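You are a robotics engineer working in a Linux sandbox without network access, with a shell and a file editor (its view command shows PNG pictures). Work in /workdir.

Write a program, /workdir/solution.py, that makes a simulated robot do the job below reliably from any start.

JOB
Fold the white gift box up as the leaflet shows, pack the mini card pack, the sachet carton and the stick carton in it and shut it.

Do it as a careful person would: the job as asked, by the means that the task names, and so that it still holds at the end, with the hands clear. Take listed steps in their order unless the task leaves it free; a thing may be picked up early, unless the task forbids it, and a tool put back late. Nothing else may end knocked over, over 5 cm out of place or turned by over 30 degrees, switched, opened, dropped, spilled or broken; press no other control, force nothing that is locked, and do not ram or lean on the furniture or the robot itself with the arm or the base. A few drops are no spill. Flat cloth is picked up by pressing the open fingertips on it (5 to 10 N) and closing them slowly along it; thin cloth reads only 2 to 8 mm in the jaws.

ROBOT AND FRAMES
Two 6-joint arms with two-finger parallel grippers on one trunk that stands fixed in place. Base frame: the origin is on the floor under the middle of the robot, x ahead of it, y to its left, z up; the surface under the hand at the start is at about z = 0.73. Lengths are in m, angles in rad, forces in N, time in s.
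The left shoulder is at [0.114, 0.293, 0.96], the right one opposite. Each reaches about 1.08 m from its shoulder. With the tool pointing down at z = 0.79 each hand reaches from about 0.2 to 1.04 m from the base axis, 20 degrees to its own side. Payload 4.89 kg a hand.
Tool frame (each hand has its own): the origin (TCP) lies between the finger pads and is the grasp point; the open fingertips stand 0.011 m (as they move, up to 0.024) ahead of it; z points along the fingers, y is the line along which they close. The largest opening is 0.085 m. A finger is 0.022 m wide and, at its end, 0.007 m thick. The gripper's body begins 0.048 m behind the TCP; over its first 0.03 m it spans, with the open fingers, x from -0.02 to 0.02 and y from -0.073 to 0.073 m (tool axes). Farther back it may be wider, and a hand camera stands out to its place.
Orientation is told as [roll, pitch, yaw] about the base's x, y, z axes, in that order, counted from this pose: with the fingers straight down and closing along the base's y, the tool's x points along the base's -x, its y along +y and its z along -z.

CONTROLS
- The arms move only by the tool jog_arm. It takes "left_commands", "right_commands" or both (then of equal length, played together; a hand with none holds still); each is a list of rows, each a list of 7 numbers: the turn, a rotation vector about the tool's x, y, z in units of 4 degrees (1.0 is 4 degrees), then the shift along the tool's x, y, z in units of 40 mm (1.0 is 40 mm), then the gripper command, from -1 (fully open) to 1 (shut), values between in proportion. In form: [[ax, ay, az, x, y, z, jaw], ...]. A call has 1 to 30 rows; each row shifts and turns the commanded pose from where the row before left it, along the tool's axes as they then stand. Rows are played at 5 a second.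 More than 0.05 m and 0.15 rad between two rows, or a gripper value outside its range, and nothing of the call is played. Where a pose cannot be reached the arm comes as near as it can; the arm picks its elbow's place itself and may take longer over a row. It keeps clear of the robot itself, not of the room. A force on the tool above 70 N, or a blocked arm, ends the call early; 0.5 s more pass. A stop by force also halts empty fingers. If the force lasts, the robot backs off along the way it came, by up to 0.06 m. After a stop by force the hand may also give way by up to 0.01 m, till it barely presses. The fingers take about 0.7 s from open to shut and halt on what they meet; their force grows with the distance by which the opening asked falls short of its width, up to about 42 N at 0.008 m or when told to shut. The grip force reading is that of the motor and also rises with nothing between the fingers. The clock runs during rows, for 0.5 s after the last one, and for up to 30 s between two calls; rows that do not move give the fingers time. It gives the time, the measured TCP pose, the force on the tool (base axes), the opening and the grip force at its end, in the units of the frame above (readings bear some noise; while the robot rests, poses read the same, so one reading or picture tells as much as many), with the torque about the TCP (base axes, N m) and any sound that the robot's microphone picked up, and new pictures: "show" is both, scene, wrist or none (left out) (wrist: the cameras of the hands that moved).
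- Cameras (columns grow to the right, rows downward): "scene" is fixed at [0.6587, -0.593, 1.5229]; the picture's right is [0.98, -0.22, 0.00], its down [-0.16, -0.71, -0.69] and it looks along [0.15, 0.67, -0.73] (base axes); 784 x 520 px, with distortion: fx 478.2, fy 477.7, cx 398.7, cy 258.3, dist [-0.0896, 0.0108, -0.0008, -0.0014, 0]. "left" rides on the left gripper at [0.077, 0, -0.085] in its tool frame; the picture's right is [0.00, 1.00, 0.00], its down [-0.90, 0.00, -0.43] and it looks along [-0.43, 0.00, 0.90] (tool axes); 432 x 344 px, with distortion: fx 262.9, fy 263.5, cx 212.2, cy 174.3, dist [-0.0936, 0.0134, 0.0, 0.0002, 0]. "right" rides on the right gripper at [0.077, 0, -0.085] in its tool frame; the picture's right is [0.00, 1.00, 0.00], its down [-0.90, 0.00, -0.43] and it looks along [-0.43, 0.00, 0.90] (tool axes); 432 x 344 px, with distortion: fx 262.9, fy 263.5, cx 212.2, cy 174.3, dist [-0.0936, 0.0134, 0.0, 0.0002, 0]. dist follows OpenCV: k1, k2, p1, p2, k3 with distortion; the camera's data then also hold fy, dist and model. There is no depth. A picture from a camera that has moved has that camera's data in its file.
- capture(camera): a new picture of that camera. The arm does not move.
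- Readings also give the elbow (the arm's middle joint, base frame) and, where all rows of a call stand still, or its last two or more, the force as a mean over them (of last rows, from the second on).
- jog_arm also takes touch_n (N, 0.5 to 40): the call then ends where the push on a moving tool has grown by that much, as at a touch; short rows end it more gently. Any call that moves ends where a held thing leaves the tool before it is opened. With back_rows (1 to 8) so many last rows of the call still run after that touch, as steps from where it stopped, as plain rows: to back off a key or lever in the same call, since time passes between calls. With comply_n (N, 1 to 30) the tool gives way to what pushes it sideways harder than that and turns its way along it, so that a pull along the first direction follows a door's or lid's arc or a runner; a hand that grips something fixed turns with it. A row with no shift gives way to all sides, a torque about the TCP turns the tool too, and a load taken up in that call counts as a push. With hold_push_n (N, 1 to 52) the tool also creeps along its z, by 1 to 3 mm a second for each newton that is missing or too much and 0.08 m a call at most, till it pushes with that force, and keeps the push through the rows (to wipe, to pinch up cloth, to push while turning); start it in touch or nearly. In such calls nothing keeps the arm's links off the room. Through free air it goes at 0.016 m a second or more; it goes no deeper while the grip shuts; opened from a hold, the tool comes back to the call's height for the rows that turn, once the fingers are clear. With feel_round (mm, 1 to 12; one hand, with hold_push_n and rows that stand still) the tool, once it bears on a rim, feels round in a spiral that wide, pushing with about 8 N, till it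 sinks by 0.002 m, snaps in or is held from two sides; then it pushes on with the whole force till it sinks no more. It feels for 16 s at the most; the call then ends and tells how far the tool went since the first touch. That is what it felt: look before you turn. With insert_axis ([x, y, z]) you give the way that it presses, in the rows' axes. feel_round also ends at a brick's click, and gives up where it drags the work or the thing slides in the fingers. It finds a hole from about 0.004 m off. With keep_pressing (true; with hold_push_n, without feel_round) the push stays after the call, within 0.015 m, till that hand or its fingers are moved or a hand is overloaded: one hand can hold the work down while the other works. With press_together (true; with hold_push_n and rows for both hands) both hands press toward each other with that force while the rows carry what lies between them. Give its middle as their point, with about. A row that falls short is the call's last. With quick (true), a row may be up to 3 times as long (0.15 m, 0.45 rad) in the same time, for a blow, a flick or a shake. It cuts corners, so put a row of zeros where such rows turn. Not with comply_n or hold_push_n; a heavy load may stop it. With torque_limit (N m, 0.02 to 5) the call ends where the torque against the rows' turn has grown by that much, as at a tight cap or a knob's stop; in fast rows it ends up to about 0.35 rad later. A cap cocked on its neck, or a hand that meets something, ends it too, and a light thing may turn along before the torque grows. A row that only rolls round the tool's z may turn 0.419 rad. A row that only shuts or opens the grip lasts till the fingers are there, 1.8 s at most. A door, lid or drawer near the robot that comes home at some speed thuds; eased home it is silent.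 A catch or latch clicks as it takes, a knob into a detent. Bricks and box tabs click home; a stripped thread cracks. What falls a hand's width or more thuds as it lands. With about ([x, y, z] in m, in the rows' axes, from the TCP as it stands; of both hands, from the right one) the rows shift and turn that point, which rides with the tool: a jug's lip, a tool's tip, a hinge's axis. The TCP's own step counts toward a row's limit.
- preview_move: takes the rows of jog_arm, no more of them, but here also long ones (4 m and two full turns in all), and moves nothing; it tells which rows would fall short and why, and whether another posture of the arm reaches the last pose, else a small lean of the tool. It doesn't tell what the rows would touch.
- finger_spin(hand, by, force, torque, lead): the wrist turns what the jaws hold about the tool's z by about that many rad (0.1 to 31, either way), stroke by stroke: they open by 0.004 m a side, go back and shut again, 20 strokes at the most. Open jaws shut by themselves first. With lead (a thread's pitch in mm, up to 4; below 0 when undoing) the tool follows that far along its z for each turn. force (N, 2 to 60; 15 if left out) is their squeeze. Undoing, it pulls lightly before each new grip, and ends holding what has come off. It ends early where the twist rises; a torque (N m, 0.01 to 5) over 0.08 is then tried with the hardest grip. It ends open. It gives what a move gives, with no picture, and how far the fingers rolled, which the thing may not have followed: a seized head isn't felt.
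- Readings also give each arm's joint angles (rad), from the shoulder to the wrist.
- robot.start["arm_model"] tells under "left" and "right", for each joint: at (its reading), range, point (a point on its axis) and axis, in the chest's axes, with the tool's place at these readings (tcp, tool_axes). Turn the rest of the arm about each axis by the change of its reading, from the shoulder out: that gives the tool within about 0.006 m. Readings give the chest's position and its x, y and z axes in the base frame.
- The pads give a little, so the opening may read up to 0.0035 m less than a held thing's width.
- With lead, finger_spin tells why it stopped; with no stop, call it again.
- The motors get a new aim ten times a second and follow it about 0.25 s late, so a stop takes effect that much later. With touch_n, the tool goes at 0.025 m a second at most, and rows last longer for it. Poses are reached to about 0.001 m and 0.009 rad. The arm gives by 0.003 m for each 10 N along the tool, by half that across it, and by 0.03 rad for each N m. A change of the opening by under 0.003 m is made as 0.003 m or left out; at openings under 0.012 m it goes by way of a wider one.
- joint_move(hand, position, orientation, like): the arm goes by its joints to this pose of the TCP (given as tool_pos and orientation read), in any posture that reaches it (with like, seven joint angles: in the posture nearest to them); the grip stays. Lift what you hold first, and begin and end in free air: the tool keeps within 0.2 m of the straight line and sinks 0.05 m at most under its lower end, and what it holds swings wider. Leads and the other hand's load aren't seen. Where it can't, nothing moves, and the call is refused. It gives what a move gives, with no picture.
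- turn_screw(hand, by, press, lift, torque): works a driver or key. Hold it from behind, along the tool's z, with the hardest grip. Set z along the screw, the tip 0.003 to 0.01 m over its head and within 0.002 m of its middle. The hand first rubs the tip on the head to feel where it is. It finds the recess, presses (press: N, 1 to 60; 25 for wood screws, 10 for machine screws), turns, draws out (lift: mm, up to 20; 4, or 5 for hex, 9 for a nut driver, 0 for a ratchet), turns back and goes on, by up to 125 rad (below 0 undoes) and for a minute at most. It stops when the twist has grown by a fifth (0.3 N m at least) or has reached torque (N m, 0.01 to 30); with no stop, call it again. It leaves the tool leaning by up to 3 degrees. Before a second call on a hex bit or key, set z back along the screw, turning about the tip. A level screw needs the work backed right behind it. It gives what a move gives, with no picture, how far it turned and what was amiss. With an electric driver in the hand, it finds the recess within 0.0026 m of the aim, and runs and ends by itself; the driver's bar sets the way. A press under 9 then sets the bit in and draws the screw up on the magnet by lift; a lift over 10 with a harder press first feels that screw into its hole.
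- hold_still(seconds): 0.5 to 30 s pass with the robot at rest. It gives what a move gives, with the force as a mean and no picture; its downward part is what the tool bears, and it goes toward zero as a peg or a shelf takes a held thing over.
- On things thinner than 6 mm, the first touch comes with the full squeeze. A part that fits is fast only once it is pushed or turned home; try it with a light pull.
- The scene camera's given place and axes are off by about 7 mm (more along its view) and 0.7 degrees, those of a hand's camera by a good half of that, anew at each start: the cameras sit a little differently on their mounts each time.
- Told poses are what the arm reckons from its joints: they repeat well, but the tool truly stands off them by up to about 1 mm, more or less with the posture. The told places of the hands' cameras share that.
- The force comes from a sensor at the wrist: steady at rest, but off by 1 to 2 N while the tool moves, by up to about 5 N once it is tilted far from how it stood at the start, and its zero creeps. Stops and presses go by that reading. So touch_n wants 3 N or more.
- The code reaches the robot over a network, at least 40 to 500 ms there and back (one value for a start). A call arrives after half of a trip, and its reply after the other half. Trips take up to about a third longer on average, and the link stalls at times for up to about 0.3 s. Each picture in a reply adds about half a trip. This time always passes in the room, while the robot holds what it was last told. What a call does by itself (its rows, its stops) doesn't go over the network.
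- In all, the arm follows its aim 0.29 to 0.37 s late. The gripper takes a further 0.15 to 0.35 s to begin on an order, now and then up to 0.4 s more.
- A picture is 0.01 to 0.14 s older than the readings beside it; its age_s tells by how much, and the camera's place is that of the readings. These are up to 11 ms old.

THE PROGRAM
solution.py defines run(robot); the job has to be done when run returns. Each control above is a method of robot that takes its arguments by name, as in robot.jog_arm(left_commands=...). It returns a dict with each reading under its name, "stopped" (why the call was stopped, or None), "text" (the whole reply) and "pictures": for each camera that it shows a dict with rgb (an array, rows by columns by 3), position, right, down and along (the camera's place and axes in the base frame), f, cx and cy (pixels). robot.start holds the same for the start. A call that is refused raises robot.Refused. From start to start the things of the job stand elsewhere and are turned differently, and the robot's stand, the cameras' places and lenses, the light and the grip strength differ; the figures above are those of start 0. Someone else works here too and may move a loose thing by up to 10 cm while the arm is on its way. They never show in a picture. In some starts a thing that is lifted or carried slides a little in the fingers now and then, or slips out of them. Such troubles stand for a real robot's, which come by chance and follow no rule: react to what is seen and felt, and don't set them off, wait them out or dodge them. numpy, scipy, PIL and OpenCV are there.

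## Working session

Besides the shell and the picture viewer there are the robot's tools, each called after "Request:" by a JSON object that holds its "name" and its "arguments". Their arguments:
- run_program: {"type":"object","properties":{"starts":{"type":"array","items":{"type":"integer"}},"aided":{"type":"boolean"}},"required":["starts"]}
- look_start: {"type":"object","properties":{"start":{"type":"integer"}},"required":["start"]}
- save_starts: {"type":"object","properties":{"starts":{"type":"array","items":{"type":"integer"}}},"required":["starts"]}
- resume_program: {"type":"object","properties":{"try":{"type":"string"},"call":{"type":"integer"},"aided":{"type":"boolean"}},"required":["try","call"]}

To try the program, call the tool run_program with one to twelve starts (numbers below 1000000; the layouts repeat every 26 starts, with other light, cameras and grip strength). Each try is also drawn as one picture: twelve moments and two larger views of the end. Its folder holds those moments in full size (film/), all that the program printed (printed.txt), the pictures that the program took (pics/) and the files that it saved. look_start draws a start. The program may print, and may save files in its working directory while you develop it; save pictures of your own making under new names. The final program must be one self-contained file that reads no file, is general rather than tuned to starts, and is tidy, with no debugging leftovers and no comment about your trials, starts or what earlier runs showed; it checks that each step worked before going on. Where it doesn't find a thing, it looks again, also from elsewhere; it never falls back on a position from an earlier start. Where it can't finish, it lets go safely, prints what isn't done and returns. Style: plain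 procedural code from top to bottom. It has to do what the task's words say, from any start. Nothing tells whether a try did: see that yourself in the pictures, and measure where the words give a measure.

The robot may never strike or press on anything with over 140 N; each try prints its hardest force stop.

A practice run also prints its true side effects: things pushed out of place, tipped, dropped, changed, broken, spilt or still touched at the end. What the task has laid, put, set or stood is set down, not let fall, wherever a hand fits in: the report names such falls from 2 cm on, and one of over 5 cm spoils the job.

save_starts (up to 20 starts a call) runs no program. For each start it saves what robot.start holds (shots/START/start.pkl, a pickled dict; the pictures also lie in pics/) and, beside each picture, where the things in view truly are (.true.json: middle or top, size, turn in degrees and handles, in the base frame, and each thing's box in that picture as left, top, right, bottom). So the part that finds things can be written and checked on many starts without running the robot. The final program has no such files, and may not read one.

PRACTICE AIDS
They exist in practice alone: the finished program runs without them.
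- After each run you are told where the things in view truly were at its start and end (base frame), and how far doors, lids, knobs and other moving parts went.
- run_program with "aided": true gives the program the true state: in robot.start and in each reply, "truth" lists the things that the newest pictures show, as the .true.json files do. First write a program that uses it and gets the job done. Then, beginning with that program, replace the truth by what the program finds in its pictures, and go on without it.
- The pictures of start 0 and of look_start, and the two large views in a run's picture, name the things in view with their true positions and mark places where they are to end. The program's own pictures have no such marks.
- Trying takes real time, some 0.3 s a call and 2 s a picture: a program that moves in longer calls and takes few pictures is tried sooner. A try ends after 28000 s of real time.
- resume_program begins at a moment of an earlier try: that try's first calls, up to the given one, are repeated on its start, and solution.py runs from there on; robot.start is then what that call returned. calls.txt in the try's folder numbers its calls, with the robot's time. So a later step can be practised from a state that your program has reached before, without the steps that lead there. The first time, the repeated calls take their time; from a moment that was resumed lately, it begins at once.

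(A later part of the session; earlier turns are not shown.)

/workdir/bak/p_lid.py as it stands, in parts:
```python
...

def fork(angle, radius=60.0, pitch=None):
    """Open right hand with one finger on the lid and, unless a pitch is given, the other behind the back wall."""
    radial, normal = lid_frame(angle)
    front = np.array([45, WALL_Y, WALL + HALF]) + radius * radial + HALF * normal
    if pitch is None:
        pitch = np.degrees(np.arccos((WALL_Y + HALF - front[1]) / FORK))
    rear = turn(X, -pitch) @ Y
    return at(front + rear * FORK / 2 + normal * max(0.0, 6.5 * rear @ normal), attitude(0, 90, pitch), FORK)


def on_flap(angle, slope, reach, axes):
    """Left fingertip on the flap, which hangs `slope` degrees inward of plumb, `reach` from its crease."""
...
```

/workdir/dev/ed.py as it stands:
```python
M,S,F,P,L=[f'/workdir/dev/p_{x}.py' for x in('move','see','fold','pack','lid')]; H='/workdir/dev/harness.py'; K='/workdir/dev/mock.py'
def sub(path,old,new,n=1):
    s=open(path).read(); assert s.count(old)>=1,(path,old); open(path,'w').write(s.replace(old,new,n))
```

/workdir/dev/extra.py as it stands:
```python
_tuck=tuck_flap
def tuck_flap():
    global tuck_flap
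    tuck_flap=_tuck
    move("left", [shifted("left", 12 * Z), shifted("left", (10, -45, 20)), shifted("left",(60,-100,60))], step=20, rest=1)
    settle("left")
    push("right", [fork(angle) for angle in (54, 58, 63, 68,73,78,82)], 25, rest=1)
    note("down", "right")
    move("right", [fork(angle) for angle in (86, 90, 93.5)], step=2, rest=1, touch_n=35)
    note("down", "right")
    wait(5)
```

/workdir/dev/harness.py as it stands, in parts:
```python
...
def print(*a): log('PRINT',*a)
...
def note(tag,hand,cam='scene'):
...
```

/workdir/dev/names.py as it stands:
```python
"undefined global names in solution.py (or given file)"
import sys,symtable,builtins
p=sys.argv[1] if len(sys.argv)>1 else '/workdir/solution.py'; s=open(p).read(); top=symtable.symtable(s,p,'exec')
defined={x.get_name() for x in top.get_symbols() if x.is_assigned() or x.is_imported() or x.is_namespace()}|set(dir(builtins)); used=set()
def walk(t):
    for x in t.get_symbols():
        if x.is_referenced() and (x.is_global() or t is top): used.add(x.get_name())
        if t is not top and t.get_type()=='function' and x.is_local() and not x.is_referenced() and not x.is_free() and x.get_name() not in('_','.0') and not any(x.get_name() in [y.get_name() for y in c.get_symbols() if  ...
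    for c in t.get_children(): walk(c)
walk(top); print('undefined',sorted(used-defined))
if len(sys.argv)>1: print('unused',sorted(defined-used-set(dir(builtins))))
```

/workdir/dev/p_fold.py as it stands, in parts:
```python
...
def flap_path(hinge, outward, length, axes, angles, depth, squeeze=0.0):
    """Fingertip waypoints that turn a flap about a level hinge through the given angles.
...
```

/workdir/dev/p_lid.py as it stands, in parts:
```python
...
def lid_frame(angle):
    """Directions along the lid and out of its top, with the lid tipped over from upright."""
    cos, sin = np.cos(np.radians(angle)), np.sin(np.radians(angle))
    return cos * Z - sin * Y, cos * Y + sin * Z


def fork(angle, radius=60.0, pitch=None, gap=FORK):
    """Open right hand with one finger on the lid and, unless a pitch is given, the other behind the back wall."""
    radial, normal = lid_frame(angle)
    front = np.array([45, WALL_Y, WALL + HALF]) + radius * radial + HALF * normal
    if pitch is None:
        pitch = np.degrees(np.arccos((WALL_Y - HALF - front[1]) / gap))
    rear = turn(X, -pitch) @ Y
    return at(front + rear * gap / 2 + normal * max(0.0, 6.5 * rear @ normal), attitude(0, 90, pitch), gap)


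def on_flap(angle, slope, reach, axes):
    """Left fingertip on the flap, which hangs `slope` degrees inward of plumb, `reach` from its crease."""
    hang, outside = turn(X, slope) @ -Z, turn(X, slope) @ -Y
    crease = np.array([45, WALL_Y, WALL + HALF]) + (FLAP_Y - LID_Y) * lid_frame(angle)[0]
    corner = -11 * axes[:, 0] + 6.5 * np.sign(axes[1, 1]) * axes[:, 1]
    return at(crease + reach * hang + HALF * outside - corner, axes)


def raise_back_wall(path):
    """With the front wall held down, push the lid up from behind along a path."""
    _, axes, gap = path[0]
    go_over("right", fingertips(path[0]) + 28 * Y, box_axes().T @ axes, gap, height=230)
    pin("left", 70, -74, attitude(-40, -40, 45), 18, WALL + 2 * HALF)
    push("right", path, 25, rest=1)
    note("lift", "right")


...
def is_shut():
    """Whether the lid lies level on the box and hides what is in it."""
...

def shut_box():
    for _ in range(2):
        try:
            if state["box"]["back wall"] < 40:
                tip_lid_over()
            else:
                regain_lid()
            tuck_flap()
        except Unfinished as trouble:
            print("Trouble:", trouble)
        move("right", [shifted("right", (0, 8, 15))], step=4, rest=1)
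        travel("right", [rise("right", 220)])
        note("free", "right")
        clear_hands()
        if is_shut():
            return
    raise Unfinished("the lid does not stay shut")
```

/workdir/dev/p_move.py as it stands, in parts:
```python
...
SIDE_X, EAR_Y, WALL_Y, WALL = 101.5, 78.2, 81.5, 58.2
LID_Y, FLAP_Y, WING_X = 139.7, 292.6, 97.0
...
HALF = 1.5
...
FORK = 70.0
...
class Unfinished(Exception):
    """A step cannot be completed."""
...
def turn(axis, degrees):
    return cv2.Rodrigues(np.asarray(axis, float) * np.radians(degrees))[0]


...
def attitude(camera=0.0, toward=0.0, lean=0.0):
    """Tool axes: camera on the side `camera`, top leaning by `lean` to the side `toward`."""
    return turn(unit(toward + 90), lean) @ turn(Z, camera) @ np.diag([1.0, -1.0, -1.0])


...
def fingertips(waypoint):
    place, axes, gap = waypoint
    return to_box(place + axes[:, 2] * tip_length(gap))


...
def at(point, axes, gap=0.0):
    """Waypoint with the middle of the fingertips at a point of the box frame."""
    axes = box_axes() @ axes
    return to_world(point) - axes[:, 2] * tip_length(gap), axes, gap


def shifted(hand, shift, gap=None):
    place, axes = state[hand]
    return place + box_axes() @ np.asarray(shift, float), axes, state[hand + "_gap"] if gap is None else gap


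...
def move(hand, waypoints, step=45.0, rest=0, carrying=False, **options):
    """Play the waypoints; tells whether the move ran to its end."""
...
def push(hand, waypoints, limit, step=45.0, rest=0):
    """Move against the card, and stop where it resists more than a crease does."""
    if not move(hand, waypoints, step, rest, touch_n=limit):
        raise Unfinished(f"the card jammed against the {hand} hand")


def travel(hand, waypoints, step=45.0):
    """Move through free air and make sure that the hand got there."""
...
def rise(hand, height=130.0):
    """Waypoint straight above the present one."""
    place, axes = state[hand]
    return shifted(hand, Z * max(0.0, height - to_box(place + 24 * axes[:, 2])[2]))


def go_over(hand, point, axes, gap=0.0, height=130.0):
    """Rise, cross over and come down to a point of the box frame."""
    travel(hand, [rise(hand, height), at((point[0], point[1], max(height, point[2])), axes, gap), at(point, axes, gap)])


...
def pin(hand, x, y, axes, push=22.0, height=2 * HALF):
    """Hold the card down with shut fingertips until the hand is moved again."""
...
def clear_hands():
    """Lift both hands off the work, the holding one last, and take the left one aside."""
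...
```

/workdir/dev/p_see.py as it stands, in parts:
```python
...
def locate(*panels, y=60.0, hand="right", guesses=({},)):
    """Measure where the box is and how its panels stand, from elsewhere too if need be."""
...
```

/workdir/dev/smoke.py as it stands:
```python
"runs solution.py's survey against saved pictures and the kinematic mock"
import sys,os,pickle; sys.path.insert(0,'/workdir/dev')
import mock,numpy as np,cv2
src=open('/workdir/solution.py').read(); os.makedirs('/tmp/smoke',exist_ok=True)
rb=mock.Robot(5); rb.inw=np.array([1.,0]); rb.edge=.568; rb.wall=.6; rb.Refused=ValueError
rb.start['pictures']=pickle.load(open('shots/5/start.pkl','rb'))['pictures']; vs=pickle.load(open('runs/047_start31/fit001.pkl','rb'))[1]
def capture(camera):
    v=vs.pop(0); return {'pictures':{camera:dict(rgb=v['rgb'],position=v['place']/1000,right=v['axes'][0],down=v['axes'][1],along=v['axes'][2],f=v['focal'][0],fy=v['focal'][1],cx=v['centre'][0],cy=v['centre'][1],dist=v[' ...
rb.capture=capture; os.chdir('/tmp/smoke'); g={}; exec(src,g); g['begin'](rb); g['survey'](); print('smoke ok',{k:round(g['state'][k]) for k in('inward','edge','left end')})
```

Request:
{"name": "resume_program", "arguments": {"try": "063_start30", "call": 290, "aided": true}}

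```text
start 30: the program ran to its end; ended at 951 s after 70 calls; force stops 0; side effects: none; picture: runs/067_start30/film.png
truly, at the start (base frame, m): white gift box middle [0.686, -0.357, 0.731], turned 148.0 degrees; mini card pack middle [0.95, -0.117, 0.742], turned -86.0 degrees; white gift box inside top [0.685, -0.358, 0.733], turned 148.0 degrees; sachet carton middle [1.03, -0.112, 0.742], turned -87.0 degrees; stick carton middle [0.883, -0.121, 0.742], turned -85.0 degrees; white gift box lid middle [0.572, -0.541, 0.731], turned to 0.0 degrees (shut 90.0, open 0.0); white gift box back wall middle [0.627, -0.451, 0.731], turned to -0.0 degrees (shut 90.0, open 0.0); white gift box left lid wing middle [0.672, -0.607, 0.731], turned to 0.0 degrees (shut 90.0, open 0.0); white gift box right front ear middle [0.631, -0.197, 0.731], turned to -0.0 degrees (shut 90.0, open 0.0); white gift box left back ear middle [0.74, -0.517, 0.731], turned to 0.0 degrees (shut 90.0, open 0.0); white gift box right lid wing middle [0.468, -0.481, 0.731], turned to 0.0 degrees (shut 90.0, open 0.0); white gift box lid flap middle [0.519, -0.627, 0.731], turned to 0.0 degrees (shut 90.0, open 0.0); white gift box right back ear middle [0.518, -0.38, 0.731], turned to 0.0 degrees (shut 90.0, open 0.0); white gift box inner wall middle [0.778, -0.208, 0.731], turned to -0.0 degrees (shut 90.0, open 0.0); white gift box left side middle [0.797, -0.426, 0.731], turned to 0.0 degrees (shut 90.0, open 0.0); white gift box wall top middle [0.761, -0.235, 0.731], turned to -0.0 degrees (shut 90.0, open 0.0)
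truly, at the end (base frame, m): white gift box middle [0.676, -0.299, 0.731], turned 135.0 degrees; mini card pack middle [0.711, -0.328, 0.741], turned 133.0 degrees; white gift box inside top [0.675, -0.301, 0.733], turned 135.0 degrees; sachet carton middle [0.645, -0.262, 0.741], turned 137.0 degrees; stick carton middle [0.635, -0.338, 0.741], turned 135.0 degrees; white gift box lid flap middle [0.619, -0.356, 0.95], turned to -4.1 degrees (shut 90.0, open 0.0); white gift box left lid wing middle [0.688, -0.422, 0.85], turned to 94.2 degrees (shut 90.0, open 0.0); white gift box lid middle [0.604, -0.371, 0.851], turned to 51.7 degrees (shut 90.0, open 0.0); white gift box right lid wing middle [0.552, -0.287, 0.85], turned to 92.6 degrees (shut 90.0, open 0.0); white gift box wall top middle [0.731, -0.244, 0.79], turned to 88.7 degrees (shut 90.0, open 0.0); white gift box left side middle [0.748, -0.371, 0.761], turned to 89.4 degrees (shut 90.0, open 0.0); white gift box left back ear middle [0.671, -0.406, 0.761], turned to 88.5 degrees (shut 90.0, open 0.0); white gift box back wall middle [0.605, -0.37, 0.754], turned to 51.2 degrees (shut 90.0, open 0.0); white gift box inner wall middle [0.728, -0.247, 0.761], turned to 90.6 degrees (shut 90.0, open 0.0); white gift box front wall middle [0.734, -0.241, 0.761], turned to 89.5 degrees (shut 90.0, open 0.0); white gift box right back ear middle [0.569, -0.304, 0.761], turned to 88.6 degrees (shut 90.0, open 0.0)
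truly, parts that move: white gift box lid turns from 90 (shut) to 0 (open) degrees: 0 at the start, -0.6 to 85.6 on the way, 51.7 at the end; white gift box back wall turns from 90 (shut) to 0 (open) degrees: -0 at the start, -0 to 90.4 on the way, 51.2 at the end; white gift box left lid wing turns from 90 (shut) to 0 (open) degrees: 0 at the start, 0 to 96.3 on the way, 94.2 at the end; white gift box right front ear turns from 90 (shut) to 0 (open) degrees: -0 at the start, -0 to 89.6 on the way, 89.6 at the end; white gift box left back ear turns from 90 (shut) to 0 (open) degrees: 0 at the start, 0 to 90.2 on the way, 88.5 at the end; white gift box right lid wing turns from 90 (shut) to 0 (open) degrees: 0 at the start, 0 to 95 on the way, 92.6 at the end; white gift box lid flap turns from 90 (shut) to 0 (open) degrees: 0 at the start, -44.9 to 105.9 on the way, -4.1 at the end; white gift box right back ear turns from 90 (shut) to 0 (open) degrees: 0 at the start, 0 to 91.2 on the way, 88.6 at the end
```

```bash
cd /workdir; dev/tail shut_box 90
```

```text
== shut_box t814 06:47:02 cpu0
 fit1 t817 moved [-0.2 0] 0.0 sh0.95 err [0.5 0.1] -0.4 l:5/-1
pin l t831 [70 -74 68] e [0 0 0] F [2 3 23] w0.0 
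lift r t843 [45 134 176] e [0.2 -0.3 -0.2] F [-0 1 -1] w70.0 l:8 fl:76 nw:95 fwg:96 bw:78
over r t850 [45 17 129] e [-0.2 0.1 -0.8] F [-0 1 1] w70.0 l:48 nw:95 fl:76 bw:90 fwg:96
fork r t856 [44 59 72] e [-0.6 0.7 0.1] F [-1 3 4] w70.8 bw:90 l:48 nw:95 fl:76 fwg:96
down r t861 [44 52 49] e [-0.9 0.3 -0.5] F [-1 1 4] w70.4 bw:90 l:79 nw:95 fl:70 fwg:96
down r t864 [44 51 43] e [-0.9 0.4 3.9] F [0 1 12] w72.4 bw:90 l:85 nw:95 fwg:96
free r t873 [45 58 225] e [0 0 0] F [0 0 0] w70.0 fl:61 nw:95 l:51 fwg:96 bw:50
 fit2 t881 moved [-3.4 -6.6] -0.6 sh0.90 err [-2.7 0.2] -0.1 bw:95/50 l:86/51 fl:74/61
 item3 mini r [-46 -9] r2.6 err [-0.8 -1.4] -1 z741
 item3 sach r [50 -10] r2.9 err [-2.3 1.8] -1 z741
 item3 stic r [2 49] r0.4 err [-1.2 0.4] 0 z741
 fit4 t883 moved [-0.4 -6.1] -0.7 sh0.87 err [0.2 0.7] -0.1 fl:44/61
pin l t895 [70 -75 68] e [0 0 0] F [4 2 23] w0.0 
lift r t900 [45 73 65] e [-0.1 3 1.1] F [-1 9 2] w24.0 bw:90 nw:95 l:54 fl:61 fwg:96
fork r t904 [45 60 73] e [0.2 1 0.9] F [-1 3 0] w70.8 bw:89 l:53 nw:95 fl:61 fwg:96
fork r t908 [44 56 68] e [-0.7 1 3.2] F [-0 1 5] w71.5 bw:82 l:56 fl:61 nw:93 fwg:95
flap l t912 [47 -73 88] e [0 -0.2 -0.6] F [1 -3 -2] w0.0 bw:81 l:54 fl:96 nw:93
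tuck l t914 [47 -73 78] e [0.3 -0.1 -1] F [-1 -3 -2] w0.0 bw:82 nw:93 fl:102 l:56
tuck l t917 [47 -75 73] e [0.4 -0.2 -1.1] F [0 -3 -3] w0.0 bw:83 nw:93 fl:105 l:59
tuck l t920 [47 -76 70] e [0.5 0 -1.6] F [0 -3 -4] w0.0 bw:83 nw:93 fl:105 l:60
tuck l t923 [47 -79 68] e [0.5 0.1 -2.4] F [0 -3 -5] w0.0 bw:83 fl:104 nw:93 l:60
tuck l t926 [48 -83 67] e [0.8 -0.6 -2.6] F [1 -3 -5] w0.0 bw:84 fl:100 l:62 nw:93
off l t929 [87 -128 109] e [-0.1 -0.2 -0.4] F [-1 -0 -1] w0.0 bw:85 l:68 nw:93 fl:29
down r t932 [44 51 45] e [-0.8 -0.5 5.5] F [3 -2 11] w73.3 bw:87 l:85 nw:93 fl:-42
free r t942 [45 59 227] e [0 0 0] F [0 0 0] w70.4 fl:-6 l:51 nw:93 fwg:94 bw:50
 fit5 t949 moved [0.3 -18.8] 0.1 sh0.46 err [0.9 5.4] 0.1 bw:84/51 l:90/52 fl:46/-4
 item6 mini r [-51 -28] r4.1 err [3 -4.2] -0 z741
 item6 sach r [55 -27] r4.9 err [-6 4.3] 1 z741
 item6 stic r [2 33] r0.4 err [-1 0.5] 1 z741
FAIL Unfinished('the lid does not stay shut') ['shut_box:1389']
left [249.7 -220.5 150.2] e [-0.1 -0.1 0] F [-0.1 -0.1 0.1] q [24 34 0 81 115 90 -27]
right [-45.2 -0.6 249.7] e [0 0 0] F [0 0 0] q [-9 26 0 78 92 81 35]
time: 949.3
fl:-4 fwg:94 l:52 nw:93 bw:51
```

```bash
cd /workdir; python - <<'E'
exec(open('dev/ed.py').read())
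s=open(L).read()
a=s.index('def fork('); b=s.index('def on_flap(')
s=s[:a]+'''def fork(angle, radius=60.0, pitch=None):
    """Open right hand with one finger on the lid and, unless a pitch is given, the other behind the back wall."""
    radial, normal = lid_frame(angle)
    front = np.array([45, WALL_Y, WALL + HALF]) + radius * radial + HALF * normal
    if pitch is None:
        pitch = np.degrees(np.arccos((WALL_Y + HALF - front[1]) / FORK))
    rear = turn(X, -pitch) @ Y
    return at(front + rear * FORK / 2 + normal * max(0.0, 6.5 * rear @ normal), attitude(0, 90, pitch), FORK)


'''+s[b:]
a=s.index('def raise_back_wall('); b=s.index('def tuck_flap(')
s=s[:a]+'''def raise_back_wall():
    """With the front wall held down, get a finger behind the lid and stand it up."""
    axes = attitude(0, 90, 25)
    rising = flap_path(np.array([45, WALL_Y, HALF]), Y, FLAP_Y + HALF - WALL_Y, axes, np.arange(18.0, 90.0, 4.0), 22.0)
    rising = [at(fingertips(waypoint) + turn(X, -25) @ Y * FORK / 2, axes, FORK) for waypoint in rising]
    for _ in range(3):
        locate(y=20)
        try:
            go_over("right", fingertips(rising[0]) + 28 * Y, axes, FORK, height=230)


'''[:0]+'''def reach_behind_lid():
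    """Hold the front wall down and put a finger behind the lid's end; gives the path that stands the lid up."""
    axes = attitude(0, 90, 25)
    for _ in range(3):
        locate(y=20)
        path = flap_path(np.array([45, WALL_Y, HALF]), Y, FLAP_Y + HALF - WALL_Y, axes, np.arange(18.0, 90.0, 4.0), 22.0)
        points = [fingertips(waypoint) + turn(X, -25) @ Y * FORK / 2 for waypoint in path]
        try:
            go_over("right", points[0] + 28 * Y, axes, FORK, height=230)
            pin("left", 70, -74, attitude(-40, -40, 45), 18, WALL + 2 * HALF)
            return [at(point, axes, FORK) for point in points]
        except Unfinished as trouble:
            print("Trouble:", trouble)
            clear_hands()
    raise Unfinished("the box could not be held to shut it")


def tip_lid_over():
    push("right", reach_behind_lid(), 25, rest=1)
    note("lift", "right")
    push("right", [fork(angle, 128, 25) for angle in np.arange(0, 51, 5)], 25, rest=1)
    note("over", "right")
    push("right", [fork(50, 60, 37)], 25, step=10)
    push("right", [fork(50)], 25, step=3, rest=1)
    note("fork", "right")


'''+s[b:]
a=s.index('def shut_box():')
s=s[:a]+'''def shut_box():
    tip_lid_over()
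    tuck_flap()
    move("right", [shifted("right", (0, 8, 15))], step=4, rest=1)
    travel("right", [rise("right", 220)])
    note("free", "right")
    clear_hands()
    if not is_shut():
        raise Unfinished("the lid does not stay shut")
'''
open(L,'w').write(s)
E
rm dev/extra.py
dev/mk pack,shut_box 51 lift_lid s=43 v=0; python dev/names.py
```

```text
resume 051_start43 ['201', '580.3', 's', 'hold_still']
undefined []
```

Request:
{"name": "resume_program", "arguments": {"try": "051_start43", "call": 201, "aided": true}}

```text
start 43: the program ran to its end; ended at 798 s after 109 calls; force stops 0; side effects: none; picture: runs/068_start43/film.png
truly, at the start (base frame, m): white gift box middle [0.796, 0.04, 0.731], turned -173.0 degrees; mini card pack middle [0.813, 0.372, 0.742], turned 15.0 degrees; white gift box inside top [0.797, 0.038, 0.733], turned -173.0 degrees; sachet carton middle [0.792, 0.449, 0.742], turned 14.0 degrees; stick carton middle [0.831, 0.307, 0.742], turned 16.0 degrees; white gift box right back ear middle [0.679, -0.082, 0.731], turned to 0.0 degrees (shut 90.0, open 0.0); white gift box right lid wing middle [0.703, -0.192, 0.731], turned to 0.0 degrees (shut 90.0, open 0.0); white gift box right side middle [0.667, 0.025, 0.731], turned to 0.0 degrees (shut 90.0, open 0.0); white gift box back wall middle [0.809, -0.07, 0.731], turned to -0.0 degrees (shut 90.0, open 0.0); white gift box lid middle [0.822, -0.175, 0.731], turned to 0.0 degrees (shut 90.0, open 0.0); white gift box right front ear middle [0.654, 0.132, 0.731], turned to -0.0 degrees (shut 90.0, open 0.0); white gift box lid flap middle [0.833, -0.275, 0.731], turned to 0.0 degrees (shut 90.0, open 0.0); white gift box front wall middle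 [0.783, 0.15, 0.731], turned to -0.0 degrees (shut 90.0, open 0.0); gift tray middle [0.81, 0.383, 0.736], turned 15.0 degrees; white gift box wall top middle [0.78, 0.182, 0.731], turned to -0.0 degrees (shut 90.0, open 0.0); white gift box left back ear middle [0.939, -0.052, 0.731], turned to 0.0 degrees (shut 90.0, open 0.0)
truly, at the end (base frame, m): white gift box middle [0.69, -0.032, 0.731], turned -180.0 degrees; mini card pack middle [0.733, -0.026, 0.741], turned 0.0 degrees; white gift box inside top [0.69, -0.033, 0.733], turned -180.0 degrees; sachet carton middle [0.647, -0.026, 0.741], turned 0.0 degrees; stick carton middle [0.69, -0.085, 0.741], turned 0.0 degrees; white gift box lid middle [0.69, -0.039, 0.789], turned to 92.3 degrees (shut 90.0, open 0.0); white gift box wall top middle [0.69, 0.047, 0.79], turned to 90.4 degrees (shut 90.0, open 0.0); white gift box left lid wing middle [0.785, -0.035, 0.767], turned to 94.6 degrees (shut 90.0, open 0.0); white gift box left side middle [0.792, -0.031, 0.761], turned to 89.5 degrees (shut 90.0, open 0.0); white gift box lid flap middle [0.69, 0.039, 0.765], turned to 87.6 degrees (shut 90.0, open 0.0); white gift box left back ear middle [0.763, -0.11, 0.761], turned to 89.5 degrees (shut 90.0, open 0.0); white gift box inner wall middle [0.69, 0.043, 0.761], turned to 88.9 degrees (shut 90.0, open 0.0); white gift box front wall middle [0.69, 0.05, 0.761], turned to 89.5 degrees (shut 90.0, open 0.0); white gift box back wall middle [0.69, -0.114, 0.761], turned to 87.8 degrees (shut 90.0, open 0.0); white gift box right lid wing middle [0.595, -0.036, 0.767], turned to 94.3 degrees (shut 90.0, open 0.0); white gift box right front ear middle [0.617, 0.047, 0.761], turned to 89.6 degrees (shut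 90.0, open 0.0)
truly, parts that move: white gift box right back ear turns from 90 (shut) to 0 (open) degrees: 0 at the start, -34.6 to 155 on the way, 89.5 at the end; white gift box right lid wing turns from 90 (shut) to 0 (open) degrees: 0 at the start, 0 to 160.2 on the way, 94.3 at the end; white gift box right side turns from 90 (shut) to 0 (open) degrees: 0 at the start, 0 to 148.6 on the way, 89.5 at the end; white gift box back wall turns from 90 (shut) to 0 (open) degrees: -0 at the start, -0.1 to 90.4 on the way, 87.8 at the end; white gift box lid turns from 90 (shut) to 0 (open) degrees: 0 at the start, -0.6 to 92.3 on the way, 92.3 at the end; white gift box right front ear turns from 90 (shut) to 0 (open) degrees: -0 at the start, -34.7 to 153.7 on the way, 89.6 at the end; white gift box lid flap turns from 90 (shut) to 0 (open) degrees: 0 at the start, 0 to 135.1 on the way, 87.6 at the end; white gift box front wall turns from 90 (shut) to 0 (open) degrees: -0 at the start, -0 to 90.5 on the way, 89.5 at the end
```

```bash
cd /workdir; dev/tail pack 90 | grep -v "^ fit.*moved \[-\?0\(\.[0-9]\)\? -\?0"
```

```text
== pack t580 06:54:21 cpu0
 item1 mini s [-127 -387] r9.9 err [1.1 -16.7] -15 z742
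 item2 sach s [-105 -483] r2.1 err [-0.6 1.5] 1 z742
 item3 stic s [-144 -339] r1.5 err [-0.2 0.5] -3 z742
 survey4 [690.2 -33] 180 [0.9, 0.89] err [-0.2 -1] 0.5
 item6 mini l [-126 -405] r0.5 err [0.6 0.4] 2 z742
 item7 mini l [-126 -405] r0.5 err [0.3 0.5] 2 z742
grasp l t609 [-126 -405 9] e [0 -0.4 1.1] F [-0 -0 -0] w52.1 
 stop l [-44 -4 8] F [0 1 0] row 19  changed by as muc
set l t619 [-44 -4 8] e [0 0 0] F [0 1 0] w52.1 
 item9 mini l [-43 -6] r0.6 err [0.2 0.7] 1 z741
 item10 mini l [-43 -6] r0.5 err [-0.1 0.9] 1 z741
 item12 stic l [-144 -339] r0.5 err [0.4 0] 1 z742
 item13 stic l [-144 -340] r0.5 err [0 0.7] 1 z742
grasp l t645 [-144 -339 7] e [-0.3 0.2 -0.2] F [-1 -0 0] w25.7 
set l t654 [-0 55 6] e [-0.2 0.6 1.5] F [-0 -0 1] w25.7 
 item15 stic l [0 54] r0.3 err [0.5 1] 2 z741
 item16 stic l [1 54] r0.3 err [-0.2 1.4] 1 z741
 item18 sach l [-105 -482] r0.5 err [-0.2 0.9] -0 z742
 item19 sach l [-105 -482] r0.5 err [-0.6 1.1] -0 z742
 item21 sach l [-110 -462] r0.5 err [-0 0.6] -1 z742
 item22 sach l [-110 -462] r0.5 err [-0.1 0.8] -1 z742
grasp l t699 [-110 -462 10] e [-0.3 -0.3 0.4] F [-0 -0 1] w48.1 
set l t709 [43 -4 10] e [-0.4 -0.2 4.9] F [1 -1 6] w48.1 
 item24 sach l [42 -6] r0.5 err [1.2 1.5] 1 z741
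 item25 sach l [43 -6] r0.6 err [0.4 1.7] 1 z741
== shut_box t722 06:55:16 cpu3
 fit27 t797 moved [0.9 3.5] -0.3 sh0.98 err [0.2 3.7] 0.2 fw:84/90/89 bw:92/88 l:87/92 fl:77/88
 item mini r none 28
 item sach r none 29
 item stic r none 30
DONE t798 06:55:50
```

```bash
cd /workdir; dev/mk $(cat dev/ALL) v=0; python dev/names.py; timeout 300 python dev/smoke.py 2>&1 | tail -2
```

```text
undefined []
smoke ok {'inward': 0, 'edge': 569, 'left end': 594}
```

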